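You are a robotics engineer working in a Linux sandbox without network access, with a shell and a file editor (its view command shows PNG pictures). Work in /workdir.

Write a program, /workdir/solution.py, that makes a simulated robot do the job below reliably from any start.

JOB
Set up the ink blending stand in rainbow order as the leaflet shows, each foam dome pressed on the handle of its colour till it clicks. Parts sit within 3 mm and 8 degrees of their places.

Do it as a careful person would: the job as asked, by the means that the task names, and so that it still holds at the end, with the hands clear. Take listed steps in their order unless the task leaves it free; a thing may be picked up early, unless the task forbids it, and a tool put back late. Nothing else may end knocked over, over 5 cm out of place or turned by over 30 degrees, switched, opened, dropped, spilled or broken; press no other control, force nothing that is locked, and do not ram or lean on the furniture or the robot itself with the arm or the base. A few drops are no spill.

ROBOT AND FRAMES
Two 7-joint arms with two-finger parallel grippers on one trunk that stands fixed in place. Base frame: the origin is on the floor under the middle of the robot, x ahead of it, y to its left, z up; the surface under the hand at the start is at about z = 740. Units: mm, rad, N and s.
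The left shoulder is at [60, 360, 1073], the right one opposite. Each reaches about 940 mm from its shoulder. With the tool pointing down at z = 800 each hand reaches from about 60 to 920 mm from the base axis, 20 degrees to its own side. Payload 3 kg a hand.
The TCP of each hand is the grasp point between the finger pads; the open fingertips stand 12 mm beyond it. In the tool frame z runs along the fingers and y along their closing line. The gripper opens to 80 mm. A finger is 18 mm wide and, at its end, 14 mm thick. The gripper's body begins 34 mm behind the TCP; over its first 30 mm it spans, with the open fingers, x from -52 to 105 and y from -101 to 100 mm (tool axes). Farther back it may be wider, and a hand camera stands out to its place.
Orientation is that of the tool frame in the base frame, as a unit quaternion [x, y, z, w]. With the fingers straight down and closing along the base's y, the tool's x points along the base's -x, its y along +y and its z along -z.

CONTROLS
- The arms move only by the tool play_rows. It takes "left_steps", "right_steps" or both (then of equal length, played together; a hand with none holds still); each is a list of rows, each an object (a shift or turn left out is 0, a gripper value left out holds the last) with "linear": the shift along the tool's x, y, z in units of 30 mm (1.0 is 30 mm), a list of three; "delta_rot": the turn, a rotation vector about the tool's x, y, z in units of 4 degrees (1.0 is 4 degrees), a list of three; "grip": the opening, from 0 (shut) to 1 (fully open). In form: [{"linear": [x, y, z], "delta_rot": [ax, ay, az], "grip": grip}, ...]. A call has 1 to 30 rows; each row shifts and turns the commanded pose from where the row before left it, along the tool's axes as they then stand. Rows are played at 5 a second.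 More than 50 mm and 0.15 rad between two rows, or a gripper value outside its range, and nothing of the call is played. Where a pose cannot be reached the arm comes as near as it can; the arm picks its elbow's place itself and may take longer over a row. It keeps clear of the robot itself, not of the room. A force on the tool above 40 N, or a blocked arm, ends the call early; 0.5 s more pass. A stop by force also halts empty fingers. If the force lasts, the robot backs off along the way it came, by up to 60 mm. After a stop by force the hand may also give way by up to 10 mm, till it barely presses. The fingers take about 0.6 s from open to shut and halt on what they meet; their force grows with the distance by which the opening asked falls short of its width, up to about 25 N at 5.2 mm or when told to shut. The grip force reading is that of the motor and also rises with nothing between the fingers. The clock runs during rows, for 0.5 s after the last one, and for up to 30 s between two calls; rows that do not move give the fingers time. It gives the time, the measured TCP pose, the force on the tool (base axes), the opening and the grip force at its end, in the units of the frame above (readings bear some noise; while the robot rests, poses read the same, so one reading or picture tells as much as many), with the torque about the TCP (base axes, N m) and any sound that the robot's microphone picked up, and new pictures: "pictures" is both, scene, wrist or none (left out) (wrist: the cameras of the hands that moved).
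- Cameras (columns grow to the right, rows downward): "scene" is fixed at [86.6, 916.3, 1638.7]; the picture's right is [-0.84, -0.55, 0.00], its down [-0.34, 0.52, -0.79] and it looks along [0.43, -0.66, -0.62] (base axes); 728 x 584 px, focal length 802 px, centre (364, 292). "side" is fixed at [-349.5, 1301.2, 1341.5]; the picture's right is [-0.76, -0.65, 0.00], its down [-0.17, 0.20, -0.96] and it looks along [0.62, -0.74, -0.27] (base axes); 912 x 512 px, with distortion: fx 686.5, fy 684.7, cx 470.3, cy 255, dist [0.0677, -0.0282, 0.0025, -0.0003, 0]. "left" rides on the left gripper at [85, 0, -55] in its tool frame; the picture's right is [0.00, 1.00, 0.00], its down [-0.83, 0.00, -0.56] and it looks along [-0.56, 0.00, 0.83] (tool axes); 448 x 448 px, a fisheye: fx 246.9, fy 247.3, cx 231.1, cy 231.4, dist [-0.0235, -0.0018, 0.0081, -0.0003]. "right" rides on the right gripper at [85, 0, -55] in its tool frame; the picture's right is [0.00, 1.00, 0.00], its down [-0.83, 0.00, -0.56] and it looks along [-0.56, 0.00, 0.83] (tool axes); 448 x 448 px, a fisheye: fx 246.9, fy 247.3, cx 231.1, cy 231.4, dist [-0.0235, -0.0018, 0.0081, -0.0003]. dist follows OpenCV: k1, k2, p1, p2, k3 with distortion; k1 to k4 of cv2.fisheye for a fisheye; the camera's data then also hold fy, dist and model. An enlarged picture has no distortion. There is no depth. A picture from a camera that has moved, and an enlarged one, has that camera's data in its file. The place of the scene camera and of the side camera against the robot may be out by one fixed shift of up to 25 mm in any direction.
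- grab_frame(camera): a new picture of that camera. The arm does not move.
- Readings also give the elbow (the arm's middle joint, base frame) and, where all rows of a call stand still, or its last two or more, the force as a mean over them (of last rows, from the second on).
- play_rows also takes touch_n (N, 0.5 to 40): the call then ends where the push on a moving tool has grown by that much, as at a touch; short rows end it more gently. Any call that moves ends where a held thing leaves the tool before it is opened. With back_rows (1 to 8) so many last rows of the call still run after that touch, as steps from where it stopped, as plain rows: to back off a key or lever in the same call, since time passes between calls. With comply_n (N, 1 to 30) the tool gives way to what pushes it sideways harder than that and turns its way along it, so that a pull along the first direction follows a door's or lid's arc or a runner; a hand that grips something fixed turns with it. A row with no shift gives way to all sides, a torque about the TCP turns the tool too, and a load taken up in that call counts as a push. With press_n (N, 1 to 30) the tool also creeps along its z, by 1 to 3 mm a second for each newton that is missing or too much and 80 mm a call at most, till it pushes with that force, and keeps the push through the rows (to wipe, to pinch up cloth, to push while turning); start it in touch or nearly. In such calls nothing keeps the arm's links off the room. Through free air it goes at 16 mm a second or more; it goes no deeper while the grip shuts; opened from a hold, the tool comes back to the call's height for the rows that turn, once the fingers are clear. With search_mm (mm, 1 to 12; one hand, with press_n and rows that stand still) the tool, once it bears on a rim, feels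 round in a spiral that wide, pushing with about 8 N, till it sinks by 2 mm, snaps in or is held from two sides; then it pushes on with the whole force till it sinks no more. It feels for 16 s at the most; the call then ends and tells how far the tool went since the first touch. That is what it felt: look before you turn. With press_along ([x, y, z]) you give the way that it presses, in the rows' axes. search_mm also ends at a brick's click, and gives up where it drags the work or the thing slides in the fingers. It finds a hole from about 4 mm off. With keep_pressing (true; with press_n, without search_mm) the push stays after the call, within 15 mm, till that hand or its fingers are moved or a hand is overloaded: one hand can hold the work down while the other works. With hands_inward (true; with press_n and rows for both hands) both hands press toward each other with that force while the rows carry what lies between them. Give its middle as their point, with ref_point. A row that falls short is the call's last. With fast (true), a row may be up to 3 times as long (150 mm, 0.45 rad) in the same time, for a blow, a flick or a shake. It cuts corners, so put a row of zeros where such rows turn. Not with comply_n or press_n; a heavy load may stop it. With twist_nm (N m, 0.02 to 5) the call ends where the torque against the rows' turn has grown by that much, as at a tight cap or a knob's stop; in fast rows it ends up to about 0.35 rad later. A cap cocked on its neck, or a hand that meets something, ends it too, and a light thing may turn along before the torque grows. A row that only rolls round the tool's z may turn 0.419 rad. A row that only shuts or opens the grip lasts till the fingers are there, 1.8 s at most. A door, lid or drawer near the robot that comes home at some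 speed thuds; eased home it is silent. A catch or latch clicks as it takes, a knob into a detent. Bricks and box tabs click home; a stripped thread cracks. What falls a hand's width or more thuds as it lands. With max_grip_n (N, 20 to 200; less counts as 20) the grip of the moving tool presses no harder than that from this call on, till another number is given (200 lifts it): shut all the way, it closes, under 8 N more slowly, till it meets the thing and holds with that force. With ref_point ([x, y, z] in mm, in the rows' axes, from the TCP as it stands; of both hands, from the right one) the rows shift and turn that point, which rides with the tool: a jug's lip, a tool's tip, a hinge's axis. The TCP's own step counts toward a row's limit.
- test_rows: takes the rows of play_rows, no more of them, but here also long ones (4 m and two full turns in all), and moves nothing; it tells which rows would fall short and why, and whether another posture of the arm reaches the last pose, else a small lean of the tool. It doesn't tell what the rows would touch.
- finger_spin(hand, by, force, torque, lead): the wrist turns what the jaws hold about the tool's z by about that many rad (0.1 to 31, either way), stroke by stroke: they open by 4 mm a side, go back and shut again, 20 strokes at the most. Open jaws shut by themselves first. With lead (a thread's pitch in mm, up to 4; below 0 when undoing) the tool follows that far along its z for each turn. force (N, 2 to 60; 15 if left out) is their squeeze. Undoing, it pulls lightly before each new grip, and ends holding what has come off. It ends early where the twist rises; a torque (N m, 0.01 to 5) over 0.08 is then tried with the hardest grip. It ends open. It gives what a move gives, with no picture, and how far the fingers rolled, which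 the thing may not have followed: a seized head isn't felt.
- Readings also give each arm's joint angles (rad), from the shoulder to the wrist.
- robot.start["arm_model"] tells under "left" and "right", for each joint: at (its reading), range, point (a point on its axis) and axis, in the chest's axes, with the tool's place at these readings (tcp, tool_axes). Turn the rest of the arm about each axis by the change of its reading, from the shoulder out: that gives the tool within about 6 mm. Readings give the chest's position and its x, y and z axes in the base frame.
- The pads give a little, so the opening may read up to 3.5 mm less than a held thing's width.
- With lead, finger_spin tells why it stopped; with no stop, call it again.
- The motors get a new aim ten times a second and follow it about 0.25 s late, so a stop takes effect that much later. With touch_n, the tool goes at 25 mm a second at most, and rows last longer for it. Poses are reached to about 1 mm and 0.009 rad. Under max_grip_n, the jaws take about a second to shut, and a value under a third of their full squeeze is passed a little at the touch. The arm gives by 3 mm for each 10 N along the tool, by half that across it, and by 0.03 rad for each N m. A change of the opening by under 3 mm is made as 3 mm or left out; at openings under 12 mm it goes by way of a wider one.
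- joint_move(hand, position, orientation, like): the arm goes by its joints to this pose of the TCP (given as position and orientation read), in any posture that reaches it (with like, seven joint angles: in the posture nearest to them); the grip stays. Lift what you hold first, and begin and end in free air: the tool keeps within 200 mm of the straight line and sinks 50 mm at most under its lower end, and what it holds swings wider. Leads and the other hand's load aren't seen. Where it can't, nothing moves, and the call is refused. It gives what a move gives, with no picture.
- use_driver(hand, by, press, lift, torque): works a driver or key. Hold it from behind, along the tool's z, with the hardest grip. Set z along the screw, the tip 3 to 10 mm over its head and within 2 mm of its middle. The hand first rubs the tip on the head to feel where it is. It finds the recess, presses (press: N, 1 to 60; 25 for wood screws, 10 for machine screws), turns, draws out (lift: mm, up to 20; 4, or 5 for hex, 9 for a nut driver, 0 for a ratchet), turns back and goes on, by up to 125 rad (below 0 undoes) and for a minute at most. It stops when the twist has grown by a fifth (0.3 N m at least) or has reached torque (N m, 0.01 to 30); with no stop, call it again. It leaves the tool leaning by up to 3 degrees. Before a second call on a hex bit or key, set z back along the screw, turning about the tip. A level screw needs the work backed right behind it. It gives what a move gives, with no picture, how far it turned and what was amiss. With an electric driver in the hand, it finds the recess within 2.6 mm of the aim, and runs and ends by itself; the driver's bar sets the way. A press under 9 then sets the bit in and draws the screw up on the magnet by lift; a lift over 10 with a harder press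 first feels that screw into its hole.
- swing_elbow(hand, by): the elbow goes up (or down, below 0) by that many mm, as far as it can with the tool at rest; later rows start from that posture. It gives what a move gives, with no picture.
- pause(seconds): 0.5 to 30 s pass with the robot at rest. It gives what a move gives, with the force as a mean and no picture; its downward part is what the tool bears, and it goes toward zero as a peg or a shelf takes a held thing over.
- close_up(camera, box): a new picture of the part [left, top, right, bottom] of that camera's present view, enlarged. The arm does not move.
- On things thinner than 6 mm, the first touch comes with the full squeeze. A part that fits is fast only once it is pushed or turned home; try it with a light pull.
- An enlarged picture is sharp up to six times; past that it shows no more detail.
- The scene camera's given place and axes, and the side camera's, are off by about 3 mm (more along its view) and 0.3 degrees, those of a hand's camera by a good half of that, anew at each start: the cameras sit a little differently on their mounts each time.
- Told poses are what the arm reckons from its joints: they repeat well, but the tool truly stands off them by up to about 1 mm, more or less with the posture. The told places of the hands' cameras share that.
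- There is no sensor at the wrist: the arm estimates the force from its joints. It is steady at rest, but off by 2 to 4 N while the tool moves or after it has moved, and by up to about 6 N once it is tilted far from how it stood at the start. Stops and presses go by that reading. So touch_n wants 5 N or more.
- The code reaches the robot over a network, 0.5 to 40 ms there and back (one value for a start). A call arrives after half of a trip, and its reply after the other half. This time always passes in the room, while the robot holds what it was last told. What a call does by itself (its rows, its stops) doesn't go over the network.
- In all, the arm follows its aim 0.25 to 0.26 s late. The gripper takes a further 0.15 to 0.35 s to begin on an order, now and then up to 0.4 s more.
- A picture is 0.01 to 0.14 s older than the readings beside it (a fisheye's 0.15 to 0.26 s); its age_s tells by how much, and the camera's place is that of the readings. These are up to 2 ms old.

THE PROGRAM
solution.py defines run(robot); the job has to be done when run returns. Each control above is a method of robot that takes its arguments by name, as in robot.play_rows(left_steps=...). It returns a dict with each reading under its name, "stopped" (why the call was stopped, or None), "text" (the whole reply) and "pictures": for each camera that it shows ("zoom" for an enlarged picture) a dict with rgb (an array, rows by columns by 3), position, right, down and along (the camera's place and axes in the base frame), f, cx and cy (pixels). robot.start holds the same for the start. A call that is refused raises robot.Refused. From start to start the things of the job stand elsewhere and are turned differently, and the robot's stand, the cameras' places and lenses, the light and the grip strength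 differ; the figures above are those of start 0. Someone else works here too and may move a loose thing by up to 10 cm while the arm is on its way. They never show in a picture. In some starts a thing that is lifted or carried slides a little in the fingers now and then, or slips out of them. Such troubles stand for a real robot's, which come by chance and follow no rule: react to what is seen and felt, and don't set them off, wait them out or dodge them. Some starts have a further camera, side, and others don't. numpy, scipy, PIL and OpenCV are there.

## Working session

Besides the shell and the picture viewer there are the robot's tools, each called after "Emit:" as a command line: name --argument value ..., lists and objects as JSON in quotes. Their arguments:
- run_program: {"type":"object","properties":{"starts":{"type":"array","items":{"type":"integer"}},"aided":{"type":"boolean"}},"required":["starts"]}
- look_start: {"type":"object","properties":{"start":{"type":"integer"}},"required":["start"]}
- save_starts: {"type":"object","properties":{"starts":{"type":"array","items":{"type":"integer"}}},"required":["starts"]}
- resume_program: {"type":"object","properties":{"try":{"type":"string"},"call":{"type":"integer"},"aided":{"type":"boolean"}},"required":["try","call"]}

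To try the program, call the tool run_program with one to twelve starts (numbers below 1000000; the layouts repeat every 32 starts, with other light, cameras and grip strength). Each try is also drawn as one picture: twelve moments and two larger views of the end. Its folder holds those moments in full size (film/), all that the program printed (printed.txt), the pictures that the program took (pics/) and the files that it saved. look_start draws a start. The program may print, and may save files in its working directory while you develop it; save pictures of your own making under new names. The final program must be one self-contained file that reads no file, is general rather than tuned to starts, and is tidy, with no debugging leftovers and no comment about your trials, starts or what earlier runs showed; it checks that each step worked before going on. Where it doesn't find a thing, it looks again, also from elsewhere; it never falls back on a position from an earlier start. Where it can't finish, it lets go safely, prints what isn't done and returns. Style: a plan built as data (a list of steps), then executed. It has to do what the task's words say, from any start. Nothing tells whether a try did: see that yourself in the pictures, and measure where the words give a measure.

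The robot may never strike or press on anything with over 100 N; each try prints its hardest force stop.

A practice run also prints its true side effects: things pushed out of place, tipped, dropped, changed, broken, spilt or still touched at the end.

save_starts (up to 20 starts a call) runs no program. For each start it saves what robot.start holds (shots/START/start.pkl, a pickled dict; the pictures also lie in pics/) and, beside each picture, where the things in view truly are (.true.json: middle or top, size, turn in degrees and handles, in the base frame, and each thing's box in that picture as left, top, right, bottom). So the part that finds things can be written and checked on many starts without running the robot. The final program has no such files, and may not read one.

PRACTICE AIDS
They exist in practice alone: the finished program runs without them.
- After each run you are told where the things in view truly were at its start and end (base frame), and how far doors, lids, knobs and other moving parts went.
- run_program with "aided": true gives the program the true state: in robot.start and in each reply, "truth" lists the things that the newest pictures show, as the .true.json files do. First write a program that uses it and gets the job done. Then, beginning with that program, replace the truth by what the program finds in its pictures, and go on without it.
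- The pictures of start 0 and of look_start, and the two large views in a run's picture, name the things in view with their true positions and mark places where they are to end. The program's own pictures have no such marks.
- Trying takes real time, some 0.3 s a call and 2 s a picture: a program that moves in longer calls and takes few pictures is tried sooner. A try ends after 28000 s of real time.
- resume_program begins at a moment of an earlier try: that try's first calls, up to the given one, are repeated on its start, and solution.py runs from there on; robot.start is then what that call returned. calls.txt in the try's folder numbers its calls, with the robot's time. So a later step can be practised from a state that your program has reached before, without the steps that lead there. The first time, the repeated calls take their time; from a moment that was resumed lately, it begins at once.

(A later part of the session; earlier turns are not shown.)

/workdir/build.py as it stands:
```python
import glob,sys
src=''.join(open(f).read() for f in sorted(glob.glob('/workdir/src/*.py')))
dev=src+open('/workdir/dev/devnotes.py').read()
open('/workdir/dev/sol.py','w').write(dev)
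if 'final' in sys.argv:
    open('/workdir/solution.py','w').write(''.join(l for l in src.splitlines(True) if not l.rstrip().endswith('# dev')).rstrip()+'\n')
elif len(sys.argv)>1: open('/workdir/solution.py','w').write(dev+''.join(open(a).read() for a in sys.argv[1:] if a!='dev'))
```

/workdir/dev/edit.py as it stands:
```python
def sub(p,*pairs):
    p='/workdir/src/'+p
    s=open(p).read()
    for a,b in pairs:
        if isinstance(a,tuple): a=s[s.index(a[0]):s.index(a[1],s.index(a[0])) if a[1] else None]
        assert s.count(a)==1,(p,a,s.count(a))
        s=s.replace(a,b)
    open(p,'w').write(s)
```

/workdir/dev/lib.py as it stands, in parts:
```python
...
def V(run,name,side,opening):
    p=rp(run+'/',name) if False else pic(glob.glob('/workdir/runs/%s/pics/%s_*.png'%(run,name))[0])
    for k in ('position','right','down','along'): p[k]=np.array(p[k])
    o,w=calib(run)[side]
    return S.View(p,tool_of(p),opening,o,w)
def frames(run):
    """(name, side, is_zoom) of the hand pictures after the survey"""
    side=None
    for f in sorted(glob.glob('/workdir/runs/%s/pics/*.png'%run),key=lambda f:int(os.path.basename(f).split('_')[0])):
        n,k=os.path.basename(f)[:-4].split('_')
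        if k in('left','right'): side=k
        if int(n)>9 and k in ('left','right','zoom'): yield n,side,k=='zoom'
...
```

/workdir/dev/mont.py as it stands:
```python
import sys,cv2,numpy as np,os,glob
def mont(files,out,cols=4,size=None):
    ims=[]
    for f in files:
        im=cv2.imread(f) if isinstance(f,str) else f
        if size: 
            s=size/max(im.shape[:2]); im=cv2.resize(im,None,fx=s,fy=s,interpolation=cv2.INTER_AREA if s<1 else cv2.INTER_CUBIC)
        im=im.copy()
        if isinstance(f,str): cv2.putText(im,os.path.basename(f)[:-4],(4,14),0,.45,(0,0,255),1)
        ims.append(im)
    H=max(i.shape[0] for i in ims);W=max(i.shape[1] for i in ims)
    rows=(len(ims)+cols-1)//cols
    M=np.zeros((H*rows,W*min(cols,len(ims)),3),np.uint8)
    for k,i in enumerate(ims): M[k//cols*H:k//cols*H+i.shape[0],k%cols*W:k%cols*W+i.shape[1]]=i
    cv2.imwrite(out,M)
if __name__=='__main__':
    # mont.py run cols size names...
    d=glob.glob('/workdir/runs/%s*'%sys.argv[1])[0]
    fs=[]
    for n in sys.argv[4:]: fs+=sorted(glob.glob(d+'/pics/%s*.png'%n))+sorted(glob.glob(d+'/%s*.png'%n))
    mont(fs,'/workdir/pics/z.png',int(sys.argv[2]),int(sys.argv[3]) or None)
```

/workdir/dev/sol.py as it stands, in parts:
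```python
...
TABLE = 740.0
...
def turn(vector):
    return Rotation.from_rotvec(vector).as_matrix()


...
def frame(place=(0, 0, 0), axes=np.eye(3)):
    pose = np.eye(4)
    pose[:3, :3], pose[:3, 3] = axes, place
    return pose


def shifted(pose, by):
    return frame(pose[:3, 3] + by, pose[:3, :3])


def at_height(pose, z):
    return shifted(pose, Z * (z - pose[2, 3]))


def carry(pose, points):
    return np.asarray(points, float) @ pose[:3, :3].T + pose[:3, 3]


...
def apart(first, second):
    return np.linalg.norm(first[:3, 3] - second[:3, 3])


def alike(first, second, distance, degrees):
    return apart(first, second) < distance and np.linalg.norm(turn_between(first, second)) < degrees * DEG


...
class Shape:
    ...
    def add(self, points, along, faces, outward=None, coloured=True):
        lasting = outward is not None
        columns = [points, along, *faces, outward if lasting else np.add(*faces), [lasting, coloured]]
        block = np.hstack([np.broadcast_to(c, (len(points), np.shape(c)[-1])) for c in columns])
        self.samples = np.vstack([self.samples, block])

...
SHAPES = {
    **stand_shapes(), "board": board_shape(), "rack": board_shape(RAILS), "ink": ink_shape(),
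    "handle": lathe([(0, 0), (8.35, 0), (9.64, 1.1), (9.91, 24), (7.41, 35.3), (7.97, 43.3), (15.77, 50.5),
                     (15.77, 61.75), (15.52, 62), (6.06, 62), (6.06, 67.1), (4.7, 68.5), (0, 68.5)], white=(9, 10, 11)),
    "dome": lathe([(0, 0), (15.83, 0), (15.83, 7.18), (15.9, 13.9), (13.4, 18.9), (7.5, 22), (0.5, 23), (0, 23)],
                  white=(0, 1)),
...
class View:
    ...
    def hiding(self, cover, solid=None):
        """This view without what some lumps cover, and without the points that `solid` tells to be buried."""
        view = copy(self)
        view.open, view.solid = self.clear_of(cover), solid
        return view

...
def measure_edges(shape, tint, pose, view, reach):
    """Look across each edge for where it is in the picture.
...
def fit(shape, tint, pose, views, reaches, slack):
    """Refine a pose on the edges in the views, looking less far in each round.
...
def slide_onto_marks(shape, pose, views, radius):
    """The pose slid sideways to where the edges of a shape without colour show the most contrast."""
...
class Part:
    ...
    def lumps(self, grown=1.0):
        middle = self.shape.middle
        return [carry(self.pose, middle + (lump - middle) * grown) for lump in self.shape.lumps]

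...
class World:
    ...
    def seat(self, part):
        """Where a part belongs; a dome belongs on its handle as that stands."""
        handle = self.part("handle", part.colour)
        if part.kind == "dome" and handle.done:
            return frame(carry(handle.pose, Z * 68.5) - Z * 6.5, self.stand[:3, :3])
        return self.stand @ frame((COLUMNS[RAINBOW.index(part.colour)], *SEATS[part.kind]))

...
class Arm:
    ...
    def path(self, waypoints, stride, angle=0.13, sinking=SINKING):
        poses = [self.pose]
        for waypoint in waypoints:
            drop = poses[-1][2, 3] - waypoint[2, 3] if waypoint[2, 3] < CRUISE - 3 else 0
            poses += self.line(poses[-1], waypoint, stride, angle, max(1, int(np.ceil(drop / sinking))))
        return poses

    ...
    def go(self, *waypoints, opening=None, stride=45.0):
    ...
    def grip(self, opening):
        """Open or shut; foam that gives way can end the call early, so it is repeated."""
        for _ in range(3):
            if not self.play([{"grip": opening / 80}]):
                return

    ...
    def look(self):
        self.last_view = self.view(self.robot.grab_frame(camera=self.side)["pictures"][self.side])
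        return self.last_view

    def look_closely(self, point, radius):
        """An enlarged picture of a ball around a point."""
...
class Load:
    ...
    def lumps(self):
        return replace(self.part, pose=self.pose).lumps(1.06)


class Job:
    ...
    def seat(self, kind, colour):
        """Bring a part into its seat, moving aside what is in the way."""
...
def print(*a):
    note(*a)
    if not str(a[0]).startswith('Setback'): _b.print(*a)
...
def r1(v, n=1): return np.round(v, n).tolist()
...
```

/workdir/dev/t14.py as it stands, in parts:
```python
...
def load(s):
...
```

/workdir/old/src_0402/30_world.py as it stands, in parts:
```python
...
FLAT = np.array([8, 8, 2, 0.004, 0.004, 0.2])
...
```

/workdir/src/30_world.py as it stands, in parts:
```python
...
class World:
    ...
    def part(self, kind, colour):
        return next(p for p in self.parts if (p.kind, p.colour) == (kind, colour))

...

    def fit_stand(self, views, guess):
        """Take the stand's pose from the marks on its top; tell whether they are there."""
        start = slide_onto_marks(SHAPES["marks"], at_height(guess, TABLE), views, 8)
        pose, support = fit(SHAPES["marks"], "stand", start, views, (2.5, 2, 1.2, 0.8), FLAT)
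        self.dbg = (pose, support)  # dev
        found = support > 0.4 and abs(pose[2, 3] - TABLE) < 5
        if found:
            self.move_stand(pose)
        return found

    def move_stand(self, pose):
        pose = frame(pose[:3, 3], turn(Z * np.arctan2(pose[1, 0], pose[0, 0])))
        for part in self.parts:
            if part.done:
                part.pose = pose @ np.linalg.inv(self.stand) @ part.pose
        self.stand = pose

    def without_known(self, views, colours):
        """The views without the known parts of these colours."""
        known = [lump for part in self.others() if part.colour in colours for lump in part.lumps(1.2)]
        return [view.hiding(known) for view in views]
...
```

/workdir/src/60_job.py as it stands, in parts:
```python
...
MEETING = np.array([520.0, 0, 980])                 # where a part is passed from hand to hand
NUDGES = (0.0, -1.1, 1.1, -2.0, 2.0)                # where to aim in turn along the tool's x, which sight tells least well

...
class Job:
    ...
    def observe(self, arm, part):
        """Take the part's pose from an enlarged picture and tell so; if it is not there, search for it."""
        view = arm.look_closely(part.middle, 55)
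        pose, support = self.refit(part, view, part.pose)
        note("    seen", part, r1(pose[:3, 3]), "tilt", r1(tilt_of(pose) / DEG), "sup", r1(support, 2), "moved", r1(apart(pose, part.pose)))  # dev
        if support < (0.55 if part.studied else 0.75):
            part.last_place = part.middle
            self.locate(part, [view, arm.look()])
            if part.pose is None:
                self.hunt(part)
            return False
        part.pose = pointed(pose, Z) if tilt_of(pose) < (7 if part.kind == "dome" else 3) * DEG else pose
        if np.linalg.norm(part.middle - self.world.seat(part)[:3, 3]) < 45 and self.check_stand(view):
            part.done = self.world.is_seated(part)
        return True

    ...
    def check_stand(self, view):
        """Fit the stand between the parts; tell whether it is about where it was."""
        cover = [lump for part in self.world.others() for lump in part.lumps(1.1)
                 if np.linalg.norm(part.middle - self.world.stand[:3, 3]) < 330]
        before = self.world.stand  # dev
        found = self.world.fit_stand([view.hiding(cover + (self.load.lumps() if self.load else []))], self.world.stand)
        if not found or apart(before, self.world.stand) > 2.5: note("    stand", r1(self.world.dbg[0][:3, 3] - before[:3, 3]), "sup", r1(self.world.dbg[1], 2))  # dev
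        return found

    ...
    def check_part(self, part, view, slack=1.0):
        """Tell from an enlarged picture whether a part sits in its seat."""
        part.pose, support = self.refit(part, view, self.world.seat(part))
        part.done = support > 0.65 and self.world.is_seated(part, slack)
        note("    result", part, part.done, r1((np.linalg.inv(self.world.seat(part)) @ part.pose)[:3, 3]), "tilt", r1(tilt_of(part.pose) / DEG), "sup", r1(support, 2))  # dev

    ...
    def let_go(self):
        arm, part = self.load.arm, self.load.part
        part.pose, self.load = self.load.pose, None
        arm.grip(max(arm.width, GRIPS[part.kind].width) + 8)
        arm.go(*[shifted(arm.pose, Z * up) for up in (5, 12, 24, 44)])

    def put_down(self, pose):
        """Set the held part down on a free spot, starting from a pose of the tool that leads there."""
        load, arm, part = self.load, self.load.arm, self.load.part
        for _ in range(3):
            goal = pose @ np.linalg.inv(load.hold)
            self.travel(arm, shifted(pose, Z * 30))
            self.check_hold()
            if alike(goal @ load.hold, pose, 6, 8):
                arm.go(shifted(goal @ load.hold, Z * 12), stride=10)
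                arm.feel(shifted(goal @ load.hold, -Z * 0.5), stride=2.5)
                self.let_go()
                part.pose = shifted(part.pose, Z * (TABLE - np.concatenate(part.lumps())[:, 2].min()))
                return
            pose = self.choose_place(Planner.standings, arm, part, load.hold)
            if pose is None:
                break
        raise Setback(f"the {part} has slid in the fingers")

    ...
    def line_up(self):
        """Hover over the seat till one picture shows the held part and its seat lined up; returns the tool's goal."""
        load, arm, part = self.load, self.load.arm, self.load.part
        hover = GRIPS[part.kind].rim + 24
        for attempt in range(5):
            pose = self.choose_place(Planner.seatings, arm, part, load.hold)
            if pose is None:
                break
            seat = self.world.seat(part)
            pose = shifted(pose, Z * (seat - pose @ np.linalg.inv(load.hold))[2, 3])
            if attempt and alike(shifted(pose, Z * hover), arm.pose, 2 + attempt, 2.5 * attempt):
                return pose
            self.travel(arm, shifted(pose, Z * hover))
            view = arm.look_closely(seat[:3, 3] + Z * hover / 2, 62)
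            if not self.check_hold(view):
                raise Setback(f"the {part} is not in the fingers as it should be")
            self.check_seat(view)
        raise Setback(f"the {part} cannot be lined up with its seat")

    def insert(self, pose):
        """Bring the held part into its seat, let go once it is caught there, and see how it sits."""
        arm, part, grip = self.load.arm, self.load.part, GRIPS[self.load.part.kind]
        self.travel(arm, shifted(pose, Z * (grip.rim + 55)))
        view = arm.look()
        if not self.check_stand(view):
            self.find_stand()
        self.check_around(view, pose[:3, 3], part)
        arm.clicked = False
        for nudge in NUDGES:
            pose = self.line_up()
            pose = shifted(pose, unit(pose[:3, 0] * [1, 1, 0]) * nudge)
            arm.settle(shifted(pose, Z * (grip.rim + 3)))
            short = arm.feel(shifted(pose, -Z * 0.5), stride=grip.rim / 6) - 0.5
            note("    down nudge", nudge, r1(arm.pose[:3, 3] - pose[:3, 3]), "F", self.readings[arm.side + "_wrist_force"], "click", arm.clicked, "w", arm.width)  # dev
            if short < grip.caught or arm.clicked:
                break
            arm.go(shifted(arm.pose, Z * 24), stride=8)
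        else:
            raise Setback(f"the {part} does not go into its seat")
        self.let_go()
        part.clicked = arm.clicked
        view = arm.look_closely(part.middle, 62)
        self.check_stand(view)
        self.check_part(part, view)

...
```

```bash
cd /workdir && cat > dev/s1.py <<'EOF'
from lib import *
import pickle
END={0:(571,-106,180),1:(603,-233,176.6),2:(576,-71,-9.4),3:(632,-90,-88.9),5:(589,-111,-26.5),7:(616,-350,6.0),8:(633,-173,-178.2),10:(632,-190,-89.5)}
def cases(s):
    run='019_start%d'%s
    w=S.World(); x,y,a=END[s]
    w.stand=S.frame((x,y,740),S.turn(S.Z*a*S.DEG))
    for p in w.parts:
        p.pose=w.seat(p); p.done=True
    cover=[l for p in w.parts for l in p.lumps(1.1)]
    fr=list(frames(run))
    for n,side,z in fr[int(len(fr)*0.68):]:
        v=V(run,n,side,36)
        c=S.carry(np.linalg.inv(w.stand),v.tool[:3,3])
        if abs(c[0])<190 and abs(c[1])<110: yield n,z,w,v,v.hiding(cover)
if __name__=='__main__':
  for s in map(int,sys.argv[1:]):
    for n,z,w,v,h in cases(s):
        start=S.slide_onto_marks(S.SHAPES['marks'],w.stand,[h],8)
        out=[]
        for st in (w.stand,start):
            pose,sup=S.fit(S.SHAPES['marks'],'stand',st,[h],(2.5,2,1.2,0.8),S.FLAT)
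            _,nr,found,stg,_,px=S.measure_edges(S.SHAPES['marks'],'stand',pose,h,0.8)
            hit=np.minimum(stg*2,1)*(abs(found)<max(1.2*px,.7))
            e=(np.linalg.inv(w.stand)@pose)[:3,3]
            out.append('%s sup %.2f hits %3d x %3d'%(np.array2string(e,formatter={'float':lambda a:'%5.1f'%a}),sup,hit.sum(),(hit*(nr@w.stand[:3,0])**2).sum()))
        print(s,n,'z' if z else ' ',' | '.join(out))
EOF
cd dev && python3 s1.py 1 2 | head -90
```

```text
1 610   [  1.4  -1.7  -0.0] sup 0.99 hits  91 x  15 | [  1.4  -1.7  -0.0] sup 0.99 hits  91 x  15
1 613 z [ -0.4  -1.9  -0.0] sup 0.26 hits  12 x   3 | [ -0.4  -2.1   0.0] sup 0.26 hits  12 x   3
1 671   [  3.6   0.4   0.7] sup 0.94 hits  60 x   1 | [  4.4   0.4   0.8] sup 0.95 hits  59 x   1
1 674 z [ -0.3   0.8   0.7] sup 0.55 hits  27 x   0 | [  0.2   0.8   1.0] sup 0.58 hits  30 x   0
1 677 z [ -4.0   0.7   1.3] sup 0.66 hits  32 x   1 | [  0.6   0.7   0.9] sup 0.62 hits  31 x   0
1 686 z [ -5.9   0.4   1.9] sup 0.78 hits  39 x   1 | [ -6.1   0.4   1.8] sup 0.80 hits  41 x   1
1 689   [  2.3  -0.6   0.4] sup 0.99 hits  91 x   9 | [  2.5  -0.6   0.4] sup 0.99 hits  91 x   9
1 690 z [  4.6  -0.1   2.1] sup 0.96 hits  56 x   2 | [  4.8  -0.1   2.2] sup 0.94 hits  56 x   2
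1 693 z [  1.6   0.9   1.1] sup 0.56 hits  27 x   0 | [  1.9   0.9   1.1] sup 0.57 hits  28 x   0
1 698 z [ -1.3   0.6   1.3] sup 0.49 hits  24 x   0 | [ -6.5   0.6   1.4] sup 0.52 hits  25 x   1
1 701   [  2.2   0.2   0.6] sup 0.91 hits  61 x   1 | [  4.2   0.2   0.7] sup 0.95 hits  62 x   1
1 704 z [ -2.5   0.8   1.9] sup 0.82 hits  34 x   0 | [ -2.8   0.8   1.8] sup 0.74 hits  34 x   0
1 707 z [ -3.5   0.9   1.5] sup 0.69 hits  31 x   1 | [  3.9   0.9   1.4] sup 0.63 hits  31 x   1
1 717 z [ -1.5   0.6   1.6] sup 0.78 hits  39 x   0 | [ -6.5   0.6   1.6] sup 0.79 hits  42 x   1
1 735   [  1.4   0.4   1.3] sup 0.94 hits  76 x  13 | [  1.5   0.4   1.2] sup 0.94 hits  77 x  13
1 738 z [  0.6   0.9   0.3] sup 0.68 hits  33 x   0 | [  1.3   1.0   0.6] sup 0.66 hits  32 x   0
1 747 z [  0.7   0.4   1.6] sup 0.86 hits  42 x   0 | [  0.5   0.4   1.5] sup 0.87 hits  45 x   0
1 769   [  1.8   0.4   0.8] sup 0.98 hits  85 x  20 | [  1.8   0.5   0.8] sup 0.98 hits  85 x  20
1 772 z [  0.1   1.0   0.8] sup 0.86 hits  42 x   0 | [ -4.2   1.0   1.1] sup 0.90 hits  44 x   1
1 781 z [  0.1   0.5   1.4] sup 0.86 hits  48 x   0 | [  4.3   0.5   1.4] sup 0.81 hits  48 x   0
1 811   [  3.1  -1.3   0.1] sup 0.91 hits  73 x  20 | [  3.1  -1.3   0.1] sup 0.91 hits  73 x  20
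1 814 z [  2.1  -1.2  -0.0] sup 0.92 hits  62 x  18 | [  2.1  -1.2  -0.1] sup 0.92 hits  62 x  18
1 820 z [  2.2  -1.5  -0.0] sup 0.97 hits  70 x  18 | [  2.2  -1.5  -0.0] sup 0.97 hits  70 x  18
1 829   [  3.3   0.5   0.2] sup 1.00 hits  63 x   3 | [  3.3   0.5   0.2] sup 1.00 hits  63 x   3
1 830 z [  3.1  -0.5  -0.0] sup 0.52 hits  26 x   8 | [  3.1  -0.4   0.0] sup 0.50 hits  26 x   8
1 831 z [  2.5  -0.1  -0.1] sup 0.47 hits  24 x   2 | [  3.0  -0.1  -0.3] sup 0.62 hits  30 x   6
1 834   [  2.9   0.3  -0.7] sup 1.00 hits  76 x  11 | [  3.0   0.3  -0.7] sup 1.00 hits  77 x  11
1 835 z [ -0.0   0.2   0.3] sup 0.38 hits  19 x   0 | [  3.1   0.2   0.1] sup 0.55 hits  27 x   4
1 836 z [  0.0   0.2   0.3] sup 0.41 hits  20 x   0 | [  2.9  -0.1   0.0] sup 0.70 hits  34 x   8
1 839   [  2.6   1.4   1.3] sup 0.98 hits  85 x  22 | [  2.6   1.4   1.3] sup 0.98 hits  85 x  22
1 840 z [  2.7   0.4  -0.1] sup 0.64 hits  31 x   7 | [  2.7   0.4  -0.1] sup 0.64 hits  31 x   7
1 841 z [  2.8   0.6   0.2] sup 0.90 hits  45 x  23 | [  2.8   0.6   0.2] sup 0.90 hits  45 x  23
2 616   [  1.3   1.8  -0.1] sup 0.78 hits  42 x   2 | [  1.8   2.6   0.3] sup 0.77 hits  45 x   3
2 619 z [  0.7   0.6  -0.6] sup 0.39 hits  19 x   2 | [  1.0   3.8   0.0] sup 0.44 hits  21 x   2
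2 625 z [  0.2   0.5  -0.9] sup 0.49 hits  25 x   3 | [  0.3   0.5  -0.8] sup 0.49 hits  25 x   3
2 655   [ -1.5   0.4  -1.3] sup 0.99 hits 185 x  10 | [ -1.6   0.3  -1.3] sup 0.99 hits 185 x  10
2 658 z [ -2.3   0.6  -0.7] sup 1.00 hits  87 x   0 | [ -2.8   0.5  -0.5] sup 1.00 hits  86 x   0
2 664 z [ -3.0   0.7  -0.3] sup 1.00 hits  86 x   2 | [ -3.0   0.7  -0.3] sup 1.00 hits  86 x   2
2 688   [ -0.6   1.0   0.1] sup 0.94 hits  87 x  11 | [ -0.5   1.0   0.2] sup 0.94 hits  86 x  11
2 691 z [  4.8   1.5   0.4] sup 0.86 hits  42 x   3 | [  5.0   1.5   0.6] sup 0.86 hits  42 x   2
2 694 z [  5.1   1.2   0.8] sup 0.95 hits  48 x   3 | [  5.1   1.2   0.8] sup 0.95 hits  48 x   3
2 702 z [  2.9   1.3   0.3] sup 0.95 hits  51 x   1 | [  3.5   1.3   0.6] sup 0.96 hits  52 x   0
2 727   [  0.3   0.8  -1.0] sup 0.89 hits  83 x  21 | [  0.3   0.8  -1.0] sup 0.90 hits  83 x  21
2 730 z [ -0.0   0.9  -1.4] sup 0.70 hits  35 x   0 | [  6.6   0.9  -1.4] sup 0.79 hits  36 x   0
2 739 z [ -0.0   0.6  -1.4] sup 0.80 hits  39 x   0 | [ -8.2   0.5  -1.5] sup 0.99 hits  50 x   7
2 742   [  0.4   0.9  -0.6] sup 0.99 hits 113 x  20 | [  0.4   0.9  -0.6] sup 0.99 hits 111 x  20
2 743 z [ -0.0   0.7  -0.7] sup 1.00 hits  52 x   0 | [ -7.0   0.7  -0.7] sup 1.00 hits  56 x   3
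2 746 z [  1.4   0.9  -1.5] sup 0.53 hits  26 x   0 | [  3.2   1.0  -1.1] sup 0.54 hits  26 x   0
2 753 z [  2.1   0.9  -1.2] sup 0.57 hits  28 x   0 | [  3.7   1.0  -0.9] sup 0.56 hits  27 x   0
2 756   [  0.5   0.9  -0.9] sup 0.95 hits  77 x  20 | [  0.5   0.9  -0.9] sup 0.95 hits  77 x  20
2 759 z [  2.0   0.9  -1.2] sup 0.72 hits  35 x   0 | [  3.1   1.0  -1.1] sup 0.74 hits  36 x   0
2 761 z [ -0.0   1.0  -0.8] sup 0.89 hits  64 x   0 | [  4.9   1.0  -0.6] sup 0.89 hits  63 x   0
2 799   [ -1.5   1.0  -0.8] sup 0.99 hits  98 x  10 | [ -1.5   1.0  -0.8] sup 0.99 hits  97 x  10
2 802 z [ -1.1   1.1  -0.6] sup 0.84 hits  42 x  10 | [ -1.1   1.1  -0.6] sup 0.84 hits  42 x  10
2 811 z [ -1.4   1.0  -0.2] sup 0.76 hits  37 x   9 | [ -1.4   1.1  -0.2] sup 0.76 hits  37 x   9
2 820   [ -1.5  -1.2  -1.8] sup 1.00 hits 127 x  23 | [ -1.5  -1.2  -1.8] sup 1.00 hits 128 x  23
2 821 z [ -1.6  -1.7  -0.7] sup 1.00 hits  50 x  19 | [ -1.6  -1.7  -0.7] sup 1.00 hits  50 x  19
2 822 z [  0.0  -1.6  -0.7] sup 0.92 hits  46 x   0 | [ -1.9  -1.7  -0.7] sup 0.99 hits  49 x   2
2 825   [ -1.7  -1.2  -1.5] sup 1.00 hits 121 x  15 | [ -1.7  -1.2  -1.4] sup 1.00 hits 121 x  15
2 826 z [  0.0  -1.4  -0.8] sup 0.92 hits  45 x   0 | [ -2.0  -1.2  -1.0] sup 0.98 hits  52 x   5
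2 827 z [  0.0  -1.5  -0.7] sup 0.94 hits  46 x   0 | [ -2.3  -1.5  -0.6] sup 0.98 hits  50 x   4
2 830   [ -1.7  -1.5  -1.4] sup 1.00 hits 126 x  21 | [ -1.8  -1.5  -1.4] sup 1.00 hits 126 x  21
2 831 z [ -2.1  -1.7  -0.7] sup 1.00 hits  60 x  11 | [ -2.1  -1.7  -0.7] sup 1.00 hits  60 x  11
2 832 z [ -2.1  -2.0  -0.4] sup 1.00 hits  49 x  19 | [ -2.1  -2.1  -0.3] sup 1.00 hits  49 x  19
2 836   [  0.8  -0.6  -0.9] sup 0.99 hits  77 x   2 | [  1.0  -0.6  -0.9] sup 0.99 hits  77 x   2
2 837 z [  0.8  -0.6  -0.5] sup 0.91 hits  45 x   5 | [  0.8  -0.6  -0.5] sup 0.91 hits  45 x   5
2 857   [ -1.7   0.0  -0.7] sup 0.77 hits 101 x   4 | [ -2.0   0.1  -0.7] sup 0.78 hits 102 x   4
2 860 z [ -2.1   0.0  -0.3] sup 0.93 hits  50 x   5 | [ -1.9   0.1  -0.4] sup 0.93 hits  49 x   4
2 866 z [ -2.0  -0.2  -0.4] sup 0.92 hits  47 x   3 | [ -2.1  -0.2  -0.3] sup 0.92 hits  48 x   4
```

```bash
cd /workdir && for s in 0 1 2 3 5 7 8 10; do awk -v s=$s '/^[a-z]/{h=$1" "$2} /down nudge/ && ($3!="0.0" || $6+0>3.5) {print s, h, $3,$4,$5,$6,$8,$9,$10,$12,$14} /result/ && /False/ {print s,$0} /pressed/ && $2>23 {print s,h,$0}' runs/019_start$s/log.txt | cut -c1-140; done
```

```text
0     result orange handle False [2.8, -1.2, -2.2] tilt 0.0 sup 0.96
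0     result blue dome False [7.1, 0.0, 0.7] tilt 0.0 sup 1.0
1 yellow ink 0.0 [-0.0, -0.3, 3.9] [0.1, -0.1, 1.3] False 35.2
1     result purple handle False [-4.9, -4.0, 0.2] tilt 0.0 sup 0.94
1     result orange dome False [8.8, 0.8, 2.4] tilt 1.2 sup 0.93
1     result yellow dome False [-6.1, -0.1, 0.8] tilt 1.1 sup 1.0
2 purple ink 0.0 [0.5, 0.5, 6.9] [0.3, 2.3, 2.5] False 35.0
2 purple ink -1.1 [0.4, -0.1, -0.2] [-1.9, 0.4, 2.9] False 35.0
2 yellow handle 0.0 [0.3, 0.1, 20.9] [0.1, 1.7, 0.6] False 30.4
2 yellow handle -1.1 [0.3, -0.0, 22.5] [0.7, 1.0, -0.2] False 30.8
2 yellow handle 1.1 [0.2, -0.2, 22.0] [0.1, 1.5, 1.2] False 30.8
2 yellow handle -2.0 [0.0, 0.4, 23.4] [1.7, 1.5, 1.5] False 30.8
2 yellow handle 2.0 [0.3, -0.1, 3.6] [1.2, 0.3, 1.2] False 30.8
2 green handle 0.0 [0.4, 0.1, 16.3] [0.0, 0.3, 1.3] False 30.4
2 green handle -1.1 [-0.4, -0.1, -0.4] [-1.2, 0.7, 1.9] False 30.4
2     result blue dome False [-3.9, 0.3, 2.3] tilt 2.6 sup 1.0
3 blue ink 0.0 [0.2, -0.0, 3.9] [0.4, -0.3, -0.1] False 35.3
5 orange dome 0.0 [0.6, 0.3, 6.7] [2.0, -2.2, -2.1] False 30.4
5 orange dome -1.1 [0.3, 0.8, 7.8] [0.8, -2.3, -0.1] False 30.4
5 orange dome 1.1 [0.6, 0.7, 2.1] [0.6, -2.8, 2.9] False 30.4
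8     result purple handle False [-4.8, -3.0, 0.5] tilt 0.5 sup 0.96
8     result purple handle False [-3.3, -3.0, 0.4] tilt 0.8 sup 0.97
8 red dome 0.0 [0.7, 0.1, 6.6] [-1.6, 0.5, 1.1] False 30.1
8 red dome -1.1 [1.0, 0.4, 7.8] [-0.2, -1.2, 0.6] False 30.1
8 red dome 1.1 [1.1, 0.3, 2.4] [0.2, -0.4, 5.8] False 30.1
8 green dome 0.0 [-0.2, 0.1, 5.5] [-2.0, 0.5, 0.8] False 30.1
8 green dome -1.1 [0.7, 0.1, 8.0] [-0.9, 0.3, 1.0] False 30.1
8 green dome 1.1 [0.4, 0.1, 2.0] [0.0, -1.6, -0.5] True 30.1
```

```bash
cd /workdir && grep -n -A42 "^yellow handle" runs/019_start2/log.txt | cut -c1-150 | head -48; sed -n 200,236p runs/019_start8/log.txt | cut -c1-150
```

```text
145:yellow handle  t 407.9 q3 [0.0, 0.3] real 734
146-    grasp left c0.3 [677.0, 239.0, 811.0] tilt 1 roll 33 bend 35 o43 direct
147-    seen yellow handle [675.8, 238.4, 750.2] tilt 0.7 sup 0.93 moved 1.3
148-    grasp left c0.1 [676.0, 238.0, 810.0] tilt 0 roll 33 bend 35 o43 direct
149-    seen yellow handle [675.7, 238.6, 749.3] tilt 1.2 sup 0.98 moved 0.9
150-    shut 30.4 43.8 at [0.7, -0.2, 0.3]
151-    hold [-0.4, 0.4, 60.6] [0.9, 0.4, 59.8] axis [-0.7, -0.1] was [0.6, 0.1, 60.3] sup 0.88 w 30.4
152-    place seatings left c0.1 [556.0, -33.0, 808.0] tilt 0 roll 34 bend 34 o0
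153-    place seatings left c0.1 [556.0, -33.0, 807.0] tilt 0 roll 34 bend 34 o0
154-    hold [1.0, 0.1, 57.1] [0.1, 0.2, 57.7] axis [0.5, -0.1] was [0.9, 0.4, 59.8] sup 0.98 w 30.4
155-    place seatings left c0.1 [557.0, -33.0, 806.0] tilt 0 roll 34 bend 36 o0
156-    ! t 428.5 stopped in row 2 (left hand): the force on the tool changed by as much as was asked {} [0.1, 1.7, 0.6]
157-    down nudge 0.0 [0.3, 0.1, 20.9] F [0.1, 1.7, 0.6] click False w 30.4
158-    place seatings left c0.0 [557.0, -33.0, 806.0] tilt 0 roll 34 bend 36 o0
159-    hold [1.9, 0.3, 56.4] [0.7, 0.3, 57.2] axis [0.4, -0.2] was [0.1, 0.2, 57.7] sup 0.96 w 30.4
160-    place seatings left c0.0 [557.0, -34.0, 805.0] tilt 0 roll 34 bend 36 o0
161-    ! t 434.2 stopped in row 3 (left hand): the force on the tool changed by as much as was asked {} [0.7, 1.0, -0.2]
162-    down nudge -1.1 [0.3, -0.0, 22.5] F [0.7, 1.0, -0.2] click False w 30.8
163-    place seatings left c0.0 [557.0, -34.0, 805.0] tilt 0 roll 34 bend 36 o0
164-    hold [3.3, 0.0, 56.9] [2.7, 0.0, 57.3] axis [-1.4, -0.0] was [0.7, 0.3, 57.2] sup 0.99 w 30.8
165-    place seatings left c0.1 [557.0, -34.0, 805.0] tilt 1 roll 34 bend 33 o0
166-    ! t 442.0 stopped in row 3 (left hand): the force on the tool changed by as much as was asked {} [0.1, 1.5, 1.2]
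167-    down nudge 1.1 [0.2, -0.2, 22.0] F [0.1, 1.5, 1.2] click False w 30.8
168-    place seatings left c0.1 [557.0, -34.0, 805.0] tilt 1 roll 34 bend 33 o0
169-    hold [3.9, -0.1, 56.4] [3.1, -0.1, 57.0] axis [-1.4, -0.0] was [2.7, 0.0, 57.3] sup 0.97 w 30.8
170-    place seatings left c0.1 [557.0, -34.0, 805.0] tilt 1 roll 34 bend 33 o0
171-    ! t 449.8 stopped in row 3 (left hand): the force on the tool changed by as much as was asked {} [1.7, 1.5, 1.5]
172-    down nudge -2.0 [0.0, 0.4, 23.4] F [1.7, 1.5, 1.5] click False w 30.8
173-    place seatings left c0.1 [557.0, -34.0, 805.0] tilt 1 roll 34 bend 33 o0
174-    hold [3.8, 0.4, 56.7] [3.6, 0.4, 56.9] axis [-1.9, -0.0] was [3.1, -0.1, 57.0] sup 0.95 w 30.8
175-    place seatings left c0.1 [557.0, -34.0, 805.0] tilt 1 roll 34 bend 32 o0
176-    ! t 456.7 stopped in row 8 (left hand): the force on the tool changed by as much as was asked {} [1.2, 0.3, 1.2]
177-    down nudge 2.0 [0.3, -0.1, 3.6] F [1.2, 0.3, 1.2] click False w 30.8
178-    result yellow handle True [-1.1, 0.8, 1.5] tilt 0.4 sup 0.99
179-green handle  t 459.5 q3 [0.0, 0.3] real 835
180-    grasp left c7.2 [740.0, 34.0, 756.0] tilt 4 roll -21 bend 44 o31 direct
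181-    seen green handle [740.5, 52.4, 743.8] tilt 77.6 sup 0.86 moved 3.3
182-    grasp left c6.9 [740.0, 33.0, 755.0] tilt 3 roll -18 bend 44 o31 direct
183-    seen green handle [741.1, 53.1, 747.3] tilt 81.2 sup 0.64 moved 3.6
184-    elbow right [347.0, -358.0, 1229.0] [-0.2, 0.9, 0.9, 1.4, -0.7, 1.1, -0.5] -> [316.0, -289.0, 1263.0] [0.2, 0.7, 0.3, 1.5, -0.2, 1.0, -0.7] 1.
185-    studied green handle [740.0, -12.0, 765.0] 3 sup [0.89] ([740.1, 20.6, 752.6], [-0.01, -0.99, 0.11])
186-    grasp left c7.5 [740.0, 35.0, 754.0] tilt 1 roll -20 bend 51 o31 direct
187-    seen green handle [740.5, 52.6, 747.4] tilt 83.5 sup 0.87 moved 2.4
purple handle  t 619.0 q3 [-0.1, -0.7] real 1028
    grasp right c0.1 [496.0, -348.0, 800.0] tilt 0 roll -24 bend 15 o43 direct
    seen purple handle [495.4, -348.7, 740.4] tilt 0.2 sup 1.0 moved 1.6
    grasp right c0.0 [495.0, -349.0, 800.0] tilt 0 roll -24 bend 15 o43 direct
    seen purple handle [495.4, -349.0, 740.3] tilt 0.3 sup 1.0 moved 0.3
    shut 30.8 39.0 at [0.1, -0.2, 0.7]
    hold [-0.1, 1.1, 60.6] [0.4, 1.1, 60.3] axis [-0.6, -1.5] was [0.2, 0.5, 60.7] sup 0.91 w 30.8
    place seatings right c0.3 [505.0, -211.0, 808.0] tilt 1 roll -21 bend 17 o0
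    place seatings right c0.0 [504.0, -212.0, 809.0] tilt 1 roll -21 bend 17 o0
    hold [0.9, 1.4, 58.9] [0.2, 1.4, 59.4] axis [-0.1, -1.7] was [0.4, 1.1, 60.3] sup 1.0 w 30.8
    place seatings right c0.1 [504.0, -211.0, 808.0] tilt 1 roll -21 bend 18 o0
    down nudge 0.0 [0.3, -0.1, 1.0] F [0.2, -0.7, 2.1] click False w 30.8
    stand [-4.3, -4.0, -0.3] sup 0.72
    result purple handle False [-4.8, -3.0, 0.5] tilt 0.5 sup 0.96
purple handle  t 652.3 q3 [-0.3, -0.7] real 1070
    grasp right c0.1 [505.0, -212.0, 809.0] tilt 0 roll -21 bend 20 o43 direct
    seen purple handle [504.7, -212.7, 748.5] tilt 0.7 sup 0.97 moved 0.3
    grasp right c0.0 [505.0, -213.0, 808.0] tilt 0 roll -21 bend 19 o43 direct
    seen purple handle [504.8, -211.9, 748.6] tilt 0.5 sup 0.95 moved 0.9
    shut 30.8 39.1 at [0.6, 0.1, 0.9]
    hold [0.4, -0.7, 61.3] [0.7, -0.7, 61.1] axis [-0.2, 0.5] was [0.3, 0.0, 60.9] sup 0.92 w 30.8
    place seatings right c0.1 [500.0, -216.0, 809.0] tilt 0 roll -21 bend 19 o0
    stand [4.8, 3.9, 0.5] sup 0.97
    place seatings right c0.1 [505.0, -212.0, 810.0] tilt 0 roll -21 bend 19 o0
    hold [1.5, -0.9, 59.3] [0.4, -0.9, 60.1] axis [0.4, 0.4] was [0.7, -0.7, 61.1] sup 1.0 w 30.8
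    place seatings right c0.1 [505.0, -211.0, 809.0] tilt 0 roll -21 bend 20 o0
    ! t 671.0 stopped in row 8 (right hand): the force on the tool changed by as much as was asked {} [-1.1, -0.2, -0.4]
    down nudge 0.0 [-0.1, 0.2, 1.1] F [-1.1, -0.2, -0.4] click False w 30.8
    stand [-4.5, -4.0, -0.2] sup 0.7
    result purple handle False [-3.3, -3.0, 0.4] tilt 0.8 sup 0.97
purple handle  t 673.8 q3 [-0.3, -0.7] real 1108
    grasp right c0.1 [504.0, -212.0, 809.0] tilt 0 roll -21 bend 20 o43 direct
    seen purple handle [503.9, -212.4, 748.4] tilt 0.6 sup 0.97 moved 0.5
    stand [4.2, 4.0, 0.2] sup 0.66
red dome  t 675.9 q3 [-0.3, -0.9] real 1112
    grasp right c0.9 [651.0, -400.0, 767.0] tilt 6 roll -25 bend 16 o43 direct
    elbow right [265.0, -264.0, 1308.0] [0.7, 0.6, -0.7, 2.1, 0.7, 0.6, -0.8] -> [265.0, -308.0, 1322.0] [0.4, 0.5, -0.5, 2.1, 0.4, 0.5, -0.6] 1.1 0.5
```

```bash
cd /workdir && cat > dev/s2.py <<'EOF'
from s1 import *
def cases2(s,lo,hi):
    run='019_start%d'%s
    w=S.World(); x,y,a=END[s]
    w.stand=S.frame((x,y,740),S.turn(S.Z*a*S.DEG))
    for p in w.parts: p.pose=w.seat(p)
    fr=list(frames(run))
    there={p for p in w.parts if p.kind=='ink'}
    for n,side,z in fr[int(len(fr)*lo):int(len(fr)*hi)]:
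        v=V(run,n,side,36)
        c=S.carry(np.linalg.inv(w.stand),v.tool[:3,3])
        if abs(c[0])<190 and abs(c[1])<110:
            for p in w.parts:
                if p.kind=='handle' and p not in there and np.linalg.norm((p.middle-v.tool[:3,3])[:2])<25 and z:
                    q,sup=S.fit(p.shape,p.colour,p.pose,[v],S.FINE,S.LOOSE)
                    if sup>.7 and S.apart(q,p.pose)<6: there.add(p)
            cover=[l for p in there for l in p.lumps(1.1)]
            yield n,z,w,v,v.hiding(cover),len(there)
for s in map(int,sys.argv[1:]):
    for n,z,w,v,h,k in cases2(s,.33,.68):
        start=S.slide_onto_marks(S.SHAPES['marks'],w.stand,[h],8)
        out=[]
        for st in (w.stand,start):
            pose,sup=S.fit(S.SHAPES['marks'],'stand',st,[h],(2.5,2,1.2,0.8),S.FLAT)
            _,nr,found,stg,_,px=S.measure_edges(S.SHAPES['marks'],'stand',pose,h,0.8)
            hit=np.minimum(stg*2,1)*(abs(found)<max(1.2*px,.7))
            e=(np.linalg.inv(w.stand)@pose)[:3,3]
            out.append('%s sup %.2f hits %3d x %3d'%(np.array2string(e,formatter={'float':lambda a:'%5.1f'%a}),sup,hit.sum(),(hit*(nr@w.stand[:3,0])**2).sum()))
        print(s,n,'z' if z else ' ',k,out[0],'' if out[0][:19]==out[1][:19] else '| '+out[1])
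EOF
cd dev && python3 s2.py 8 5
```

```text
8 286 z 6 [  0.8  -1.1  -0.6] sup 0.97 hits  98 x  27 
8 295 z 7 [  0.6  -0.8  -0.4] sup 0.99 hits  58 x  10 
8 313   7 [  0.8  -0.5  -1.2] sup 0.96 hits 177 x  45 
8 316 z 7 [  1.1  -0.8  -0.5] sup 0.91 hits  98 x  22 
8 322 z 8 [  1.1  -0.6  -0.2] sup 0.99 hits  69 x   9 
8 342   8 [  0.7  -0.7  -2.5] sup 0.83 hits 198 x  42 
8 345 z 8 [  0.2  -0.5  -2.2] sup 0.67 hits  62 x  10 
8 352 z 9 [  0.4  -0.5  -2.2] sup 1.00 hits  72 x   9 
8 387   9 [  1.2   0.2  -0.8] sup 0.97 hits 167 x  55 
8 390 z 9 [  1.5  -0.4  -0.8] sup 0.92 hits  75 x  23 
8 400 z 10 [  1.3   0.0  -0.7] sup 0.93 hits  50 x  12 
8 420   10 [ -0.8   1.2  -2.3] sup 0.83 hits 227 x  47 
8 423 z 10 [ -1.4   0.9  -2.1] sup 0.92 hits 108 x  22 
8 432 z 10 [ -1.5   0.9  -2.1] sup 0.86 hits 102 x  20 
8 495   10 [  1.7   0.4   0.2] sup 0.96 hits 136 x  40 | [  1.7   0.5   0.2] sup 0.96 hits 136 x  40
8 498 z 10 [  1.6  -0.5  -0.5] sup 0.83 hits  77 x  28 
8 504 z 11 [  1.5  -0.2  -0.3] sup 0.80 hits  49 x  16 
8 507   11 [  2.6   0.8   0.5] sup 0.93 hits 104 x  26 | [  3.8   0.8   0.4] sup 0.92 hits 105 x  26
8 508 z 11 [  1.6  -0.4  -0.5] sup 0.86 hits  62 x  17 
8 511 z 11 [  1.8  -0.2  -0.2] sup 0.81 hits  43 x  15 | [  1.9  -0.2  -0.2] sup 0.81 hits  43 x  15
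8 516 z 11 [  1.9  -0.3  -0.4] sup 0.80 hits  50 x  17 
8 519   11 [  1.9   0.5   0.4] sup 0.96 hits 104 x  27 | [  2.0   0.5   0.5] sup 0.96 hits 104 x  27
8 522 z 11 [  1.5  -0.2  -0.3] sup 0.81 hits  46 x  16 | [  1.5  -0.2  -0.2] sup 0.79 hits  46 x  16
8 529 z 11 [  1.8  -0.1  -0.3] sup 0.83 hits  50 x  17 | [  1.9  -0.1  -0.3] sup 0.83 hits  50 x  17
8 532   11 [  2.4   0.7   0.5] sup 0.93 hits 103 x  26 | [  3.3   0.8   0.7] sup 0.95 hits 106 x  27
8 533 z 11 [  1.6  -0.3  -0.3] sup 0.86 hits  61 x  17 
8 552   11 [  2.1   0.9   0.6] sup 1.00 hits  62 x   5 
8 555 z 11 [  1.8   1.8   0.6] sup 0.30 hits  16 x   3 | [  1.8   1.8   0.7] sup 0.32 hits  16 x   3
8 566 z 11 [  2.2   0.9   0.7] sup 0.36 hits  17 x   3 | [  2.2   1.0   0.7] sup 0.36 hits  17 x   3
8 576 z 11 [  2.0   1.2   0.9] sup 0.36 hits  17 x   3 | [  2.1   1.1   0.9] sup 0.36 hits  17 x   3
8 583 z 11 [  2.3   1.4   1.0] sup 0.41 hits  21 x   3 | [  2.4   1.4   1.0] sup 0.41 hits  20 x   3
5 233 z 7 [ -0.4   1.2   0.6] sup 0.74 hits  48 x  12 | [ -3.1   1.3   1.7] sup 0.74 hits  46 x   9
5 251   7 [  0.5  -0.9  -1.2] sup 0.97 hits 170 x  49 
5 254 z 7 [  0.6  -1.0  -1.6] sup 0.90 hits  79 x  17 | [  0.6  -1.0  -1.5] sup 0.90 hits  79 x  17
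5 264 z 8 [ -2.1   0.9   0.9] sup 0.82 hits  38 x   2 | [ -2.2   1.0   0.9] sup 0.84 hits  39 x   2
5 283   8 [  0.9  -1.3  -1.5] sup 0.94 hits 155 x  43 
5 286 z 8 [  0.8  -1.3  -1.2] sup 0.89 hits  77 x  17 
5 292 z 9 [ -1.6   0.9   0.9] sup 0.72 hits  45 x   2 | [ -2.1   1.0   1.4] sup 0.78 hits  39 x   2
5 312   9 [  0.5  -0.7  -0.6] sup 0.92 hits 139 x  30 | [  0.9  -1.1  -0.9] sup 0.93 hits 141 x  30
5 315 z 9 [  0.9  -1.4  -0.9] sup 0.91 hits 115 x  23 | [  0.9  -1.5  -0.9] sup 0.91 hits 115 x  23
5 321 z 10 [ -0.1   1.3  -1.0] sup 0.78 hits  64 x   9 | [  0.7  -1.3  -1.0] sup 0.94 hits  80 x   9
5 340   10 [  0.3  -0.6  -0.4] sup 0.94 hits 114 x  27 
5 343 z 10 [  0.5  -1.1  -1.1] sup 0.82 hits  80 x  21 | [  0.5  -1.0  -1.1] sup 0.82 hits  80 x  21
5 353 z 11 [ -1.0   2.0  -0.3] sup 0.79 hits  43 x   8 | [ -1.1   2.0  -0.2] sup 0.84 hits  42 x   8
5 393   11 [ -2.2   0.6  -0.4] sup 0.80 hits 117 x  21 | [ -2.2   0.6  -0.3] sup 0.80 hits 117 x  21
5 397 z 11 [ -2.7   0.4  -0.1] sup 0.91 hits  71 x  19 
5 406 z 11 [ -2.4   0.2  -0.2] sup 0.85 hits  66 x  17 | [ -2.4   0.3  -0.1] sup 0.85 hits  66 x  17
5 423   11 [ -1.3  -1.7  -0.6] sup 0.96 hits 133 x  18 
5 426 z 11 [ -1.6   1.4  -0.0] sup 0.67 hits  35 x  12 | [ -1.7  -2.0  -0.4] sup 0.95 hits  48 x  15
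5 429 z 11 [ -1.4  -1.7  -0.4] sup 0.81 hits  40 x  12 | [ -1.4  -1.8  -0.4] sup 0.81 hits  40 x  12
5 437 z 11 [ -1.3   1.1   0.1] sup 0.69 hits  34 x  13 | [ -1.5  -1.9  -0.5] sup 0.87 hits  43 x  13
```

```bash
cd /workdir && cat > /tmp/e1.py <<'EOF'
import sys; sys.path.insert(0,'/workdir/dev')
from edit import sub
sub('30_world.py',
(('    def fit_stand(self, views, guess):','    def move_stand'),
'''    def fit_stand(self, views, guess):
        """Take the stand's pose from the marks on its top; tell whether they are there.

        Where parts hide all but its long edges, these cannot place it and only confirm the guess.
        """
        marks = SHAPES["marks"]
        start = slide_onto_marks(marks, at_height(guess, TABLE), views, 8)
        pose, support = fit(marks, "stand", start, views, (2.5, 2, 1.2, 0.8), FLAT)
        edges = [measure_edges(marks, "stand", pose, view, 0.8) for view in views]
        crosswise = sum(np.minimum(strength * 2, 1) * (np.abs(found) < max(1.2 * pixel, 0.7)) @ (normals @ pose[:3, 0]) ** 2
                        for _, normals, found, strength, _, pixel in edges)
        self.dbg = (pose, support, crosswise)  # dev
        if support < 0.4 or abs(pose[2, 3] - TABLE) > 5:
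            return False
        if crosswise < 9 and self.stand is not None:
            return abs(carry(np.linalg.inv(self.stand), pose[:3, 3])[1]) < 4
        self.move_stand(pose)
        return True

'''))
sub('60_job.py',
('NUDGES = (0.0, -1.1, 1.1, -2.0, 2.0)                # where to aim in turn along the tool\'s x, which sight tells least well',
 'NUDGES = (0, 1.1, -1.1, 2, -2, 3, -3)               # aims, in turn, along the tool\'s x, which sight tells least well'),
('''< 45 and self.check_stand(view):
''','''< 45 and self.check_stand(arm.look()):
'''),
('''"sup", r1(self.world.dbg[1], 2))  # dev
        return found''','''"sup", r1(self.world.dbg[1], 2), "x", r1(self.world.dbg[2]), found)  # dev
        return found'''),
('''lined up; returns the tool's goal."""
        load, arm''','''lined up.

        Returns the tool's goal, and how far above that the fingers have room to open.
        """
        load, arm'''),
('''            pose = shifted(pose, Z * (seat - pose @ np.linalg.inv(load.hold))[2, 3])
            if attempt and alike(shifted(pose, Z * hover), arm.pose, 2 + attempt, 2.5 * attempt):
                return pose
''','''            lift = (pose @ np.linalg.inv(load.hold) - seat)[2, 3]
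            pose = shifted(pose, -Z * lift)
            if attempt and alike(shifted(pose, Z * hover), arm.pose, 2 + attempt, 2.5 * attempt):
                return pose, lift
'''),
('''            pose = self.line_up()
''','''            pose, lift = self.line_up()
'''),
('''"click", arm.clicked, "w", arm.width)  # dev''','''"click", arm.clicked, "w", arm.width, "lift", r1(lift))  # dev'''),
('''        self.let_go()
        part.clicked = arm.clicked
        view = arm.look_closely(part.middle, 62)
        self.check_stand(view)
        self.check_part(part, view)
''','''        if short < lift - 1:
            arm.go(shifted(arm.pose, Z * (min(lift, grip.caught) - short)))
        self.let_go()
        part.clicked = arm.clicked
        self.check_part(part, arm.look_closely(part.middle, 62))
'''))
EOF
python3 /tmp/e1.py && python3 build.py dev && cat dev/x_drop.py
```

```text
# drops put in on purpose: every listed part is let go once on its way
DROP = {("ink", "red"), ("ink", "green"), ("ink", "blue"), ("handle", "red"), ("handle", "green"), ("dome", "red"), ("dome", "green")}
_insert = Job.insert
def insert_with_drop(self, pose):
    part, arm = self.load.part, self.load.arm
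    if (part.kind, part.colour) in DROP:
        DROP.discard((part.kind, part.colour))
        rng = np.random.default_rng(int(self.readings["time"] * 10))
        rows = rows_between(arm.path(self.route(arm, shifted(pose, Z * 63)), 45))
        k = int(len(rows) * rng.uniform(0.3, 0.95))
        rows = rows[:k + 2][:30]
        rows[max(len(rows) - 3, 0)]["grip"] = 0.75
        arm.play(rows)
        note("DROPPED", part, r1(arm.pose[:3, 3]))
        arm.grip(0)
        raise Setback("dropped")
    return _insert(self, pose)
Job.insert = insert_with_drop
def build_plan():
    C = ("red", "green")
    return ([("survey",)] + [("seat", "ink", c) for c in ("red", "green", "blue")] + [("seat", "handle", c) for c in C]
            + [s for c in C for s in (("seat", "dome", c), ("press", c))] + [("inspect",), ("park",)])
```

```bash
cd /workdir && grep -n "crosswise\|lift" src/30_world.py src/60_job.py | cut -c1-160 | head -20 && python3 build.py dev && python3 -c "import solution" && ls runs | tail -3
```

```text
src/30_world.py:164:        crosswise = sum(np.minimum(strength * 2, 1) * (np.abs(found) < max(1.2 * pixel, 0.7)) @ (normals @ pose[:3, 0]) ** 2
src/30_world.py:166:        self.dbg = (pose, support, crosswise)  # dev
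src/30_world.py:169:        if crosswise < 9 and self.stand is not None:
src/60_job.py:307:        """Take the part that the open hand stands over, and lift it."""
src/60_job.py:409:            lift = (pose @ np.linalg.inv(load.hold) - seat)[2, 3]
src/60_job.py:410:            pose = shifted(pose, -Z * lift)
src/60_job.py:412:                return pose, lift
src/60_job.py:430:            pose, lift = self.line_up()
src/60_job.py:434:            note("    down nudge", nudge, r1(arm.pose[:3, 3] - pose[:3, 3]), "F", self.readings[arm.side + "_wrist_force"], "click", arm.click
src/60_job.py:440:        if short < lift - 1:
src/60_job.py:441:            arm.go(shifted(arm.pose, Z * (min(lift, grip.caught) - short)))
019_start5
019_start7
019_start8
```

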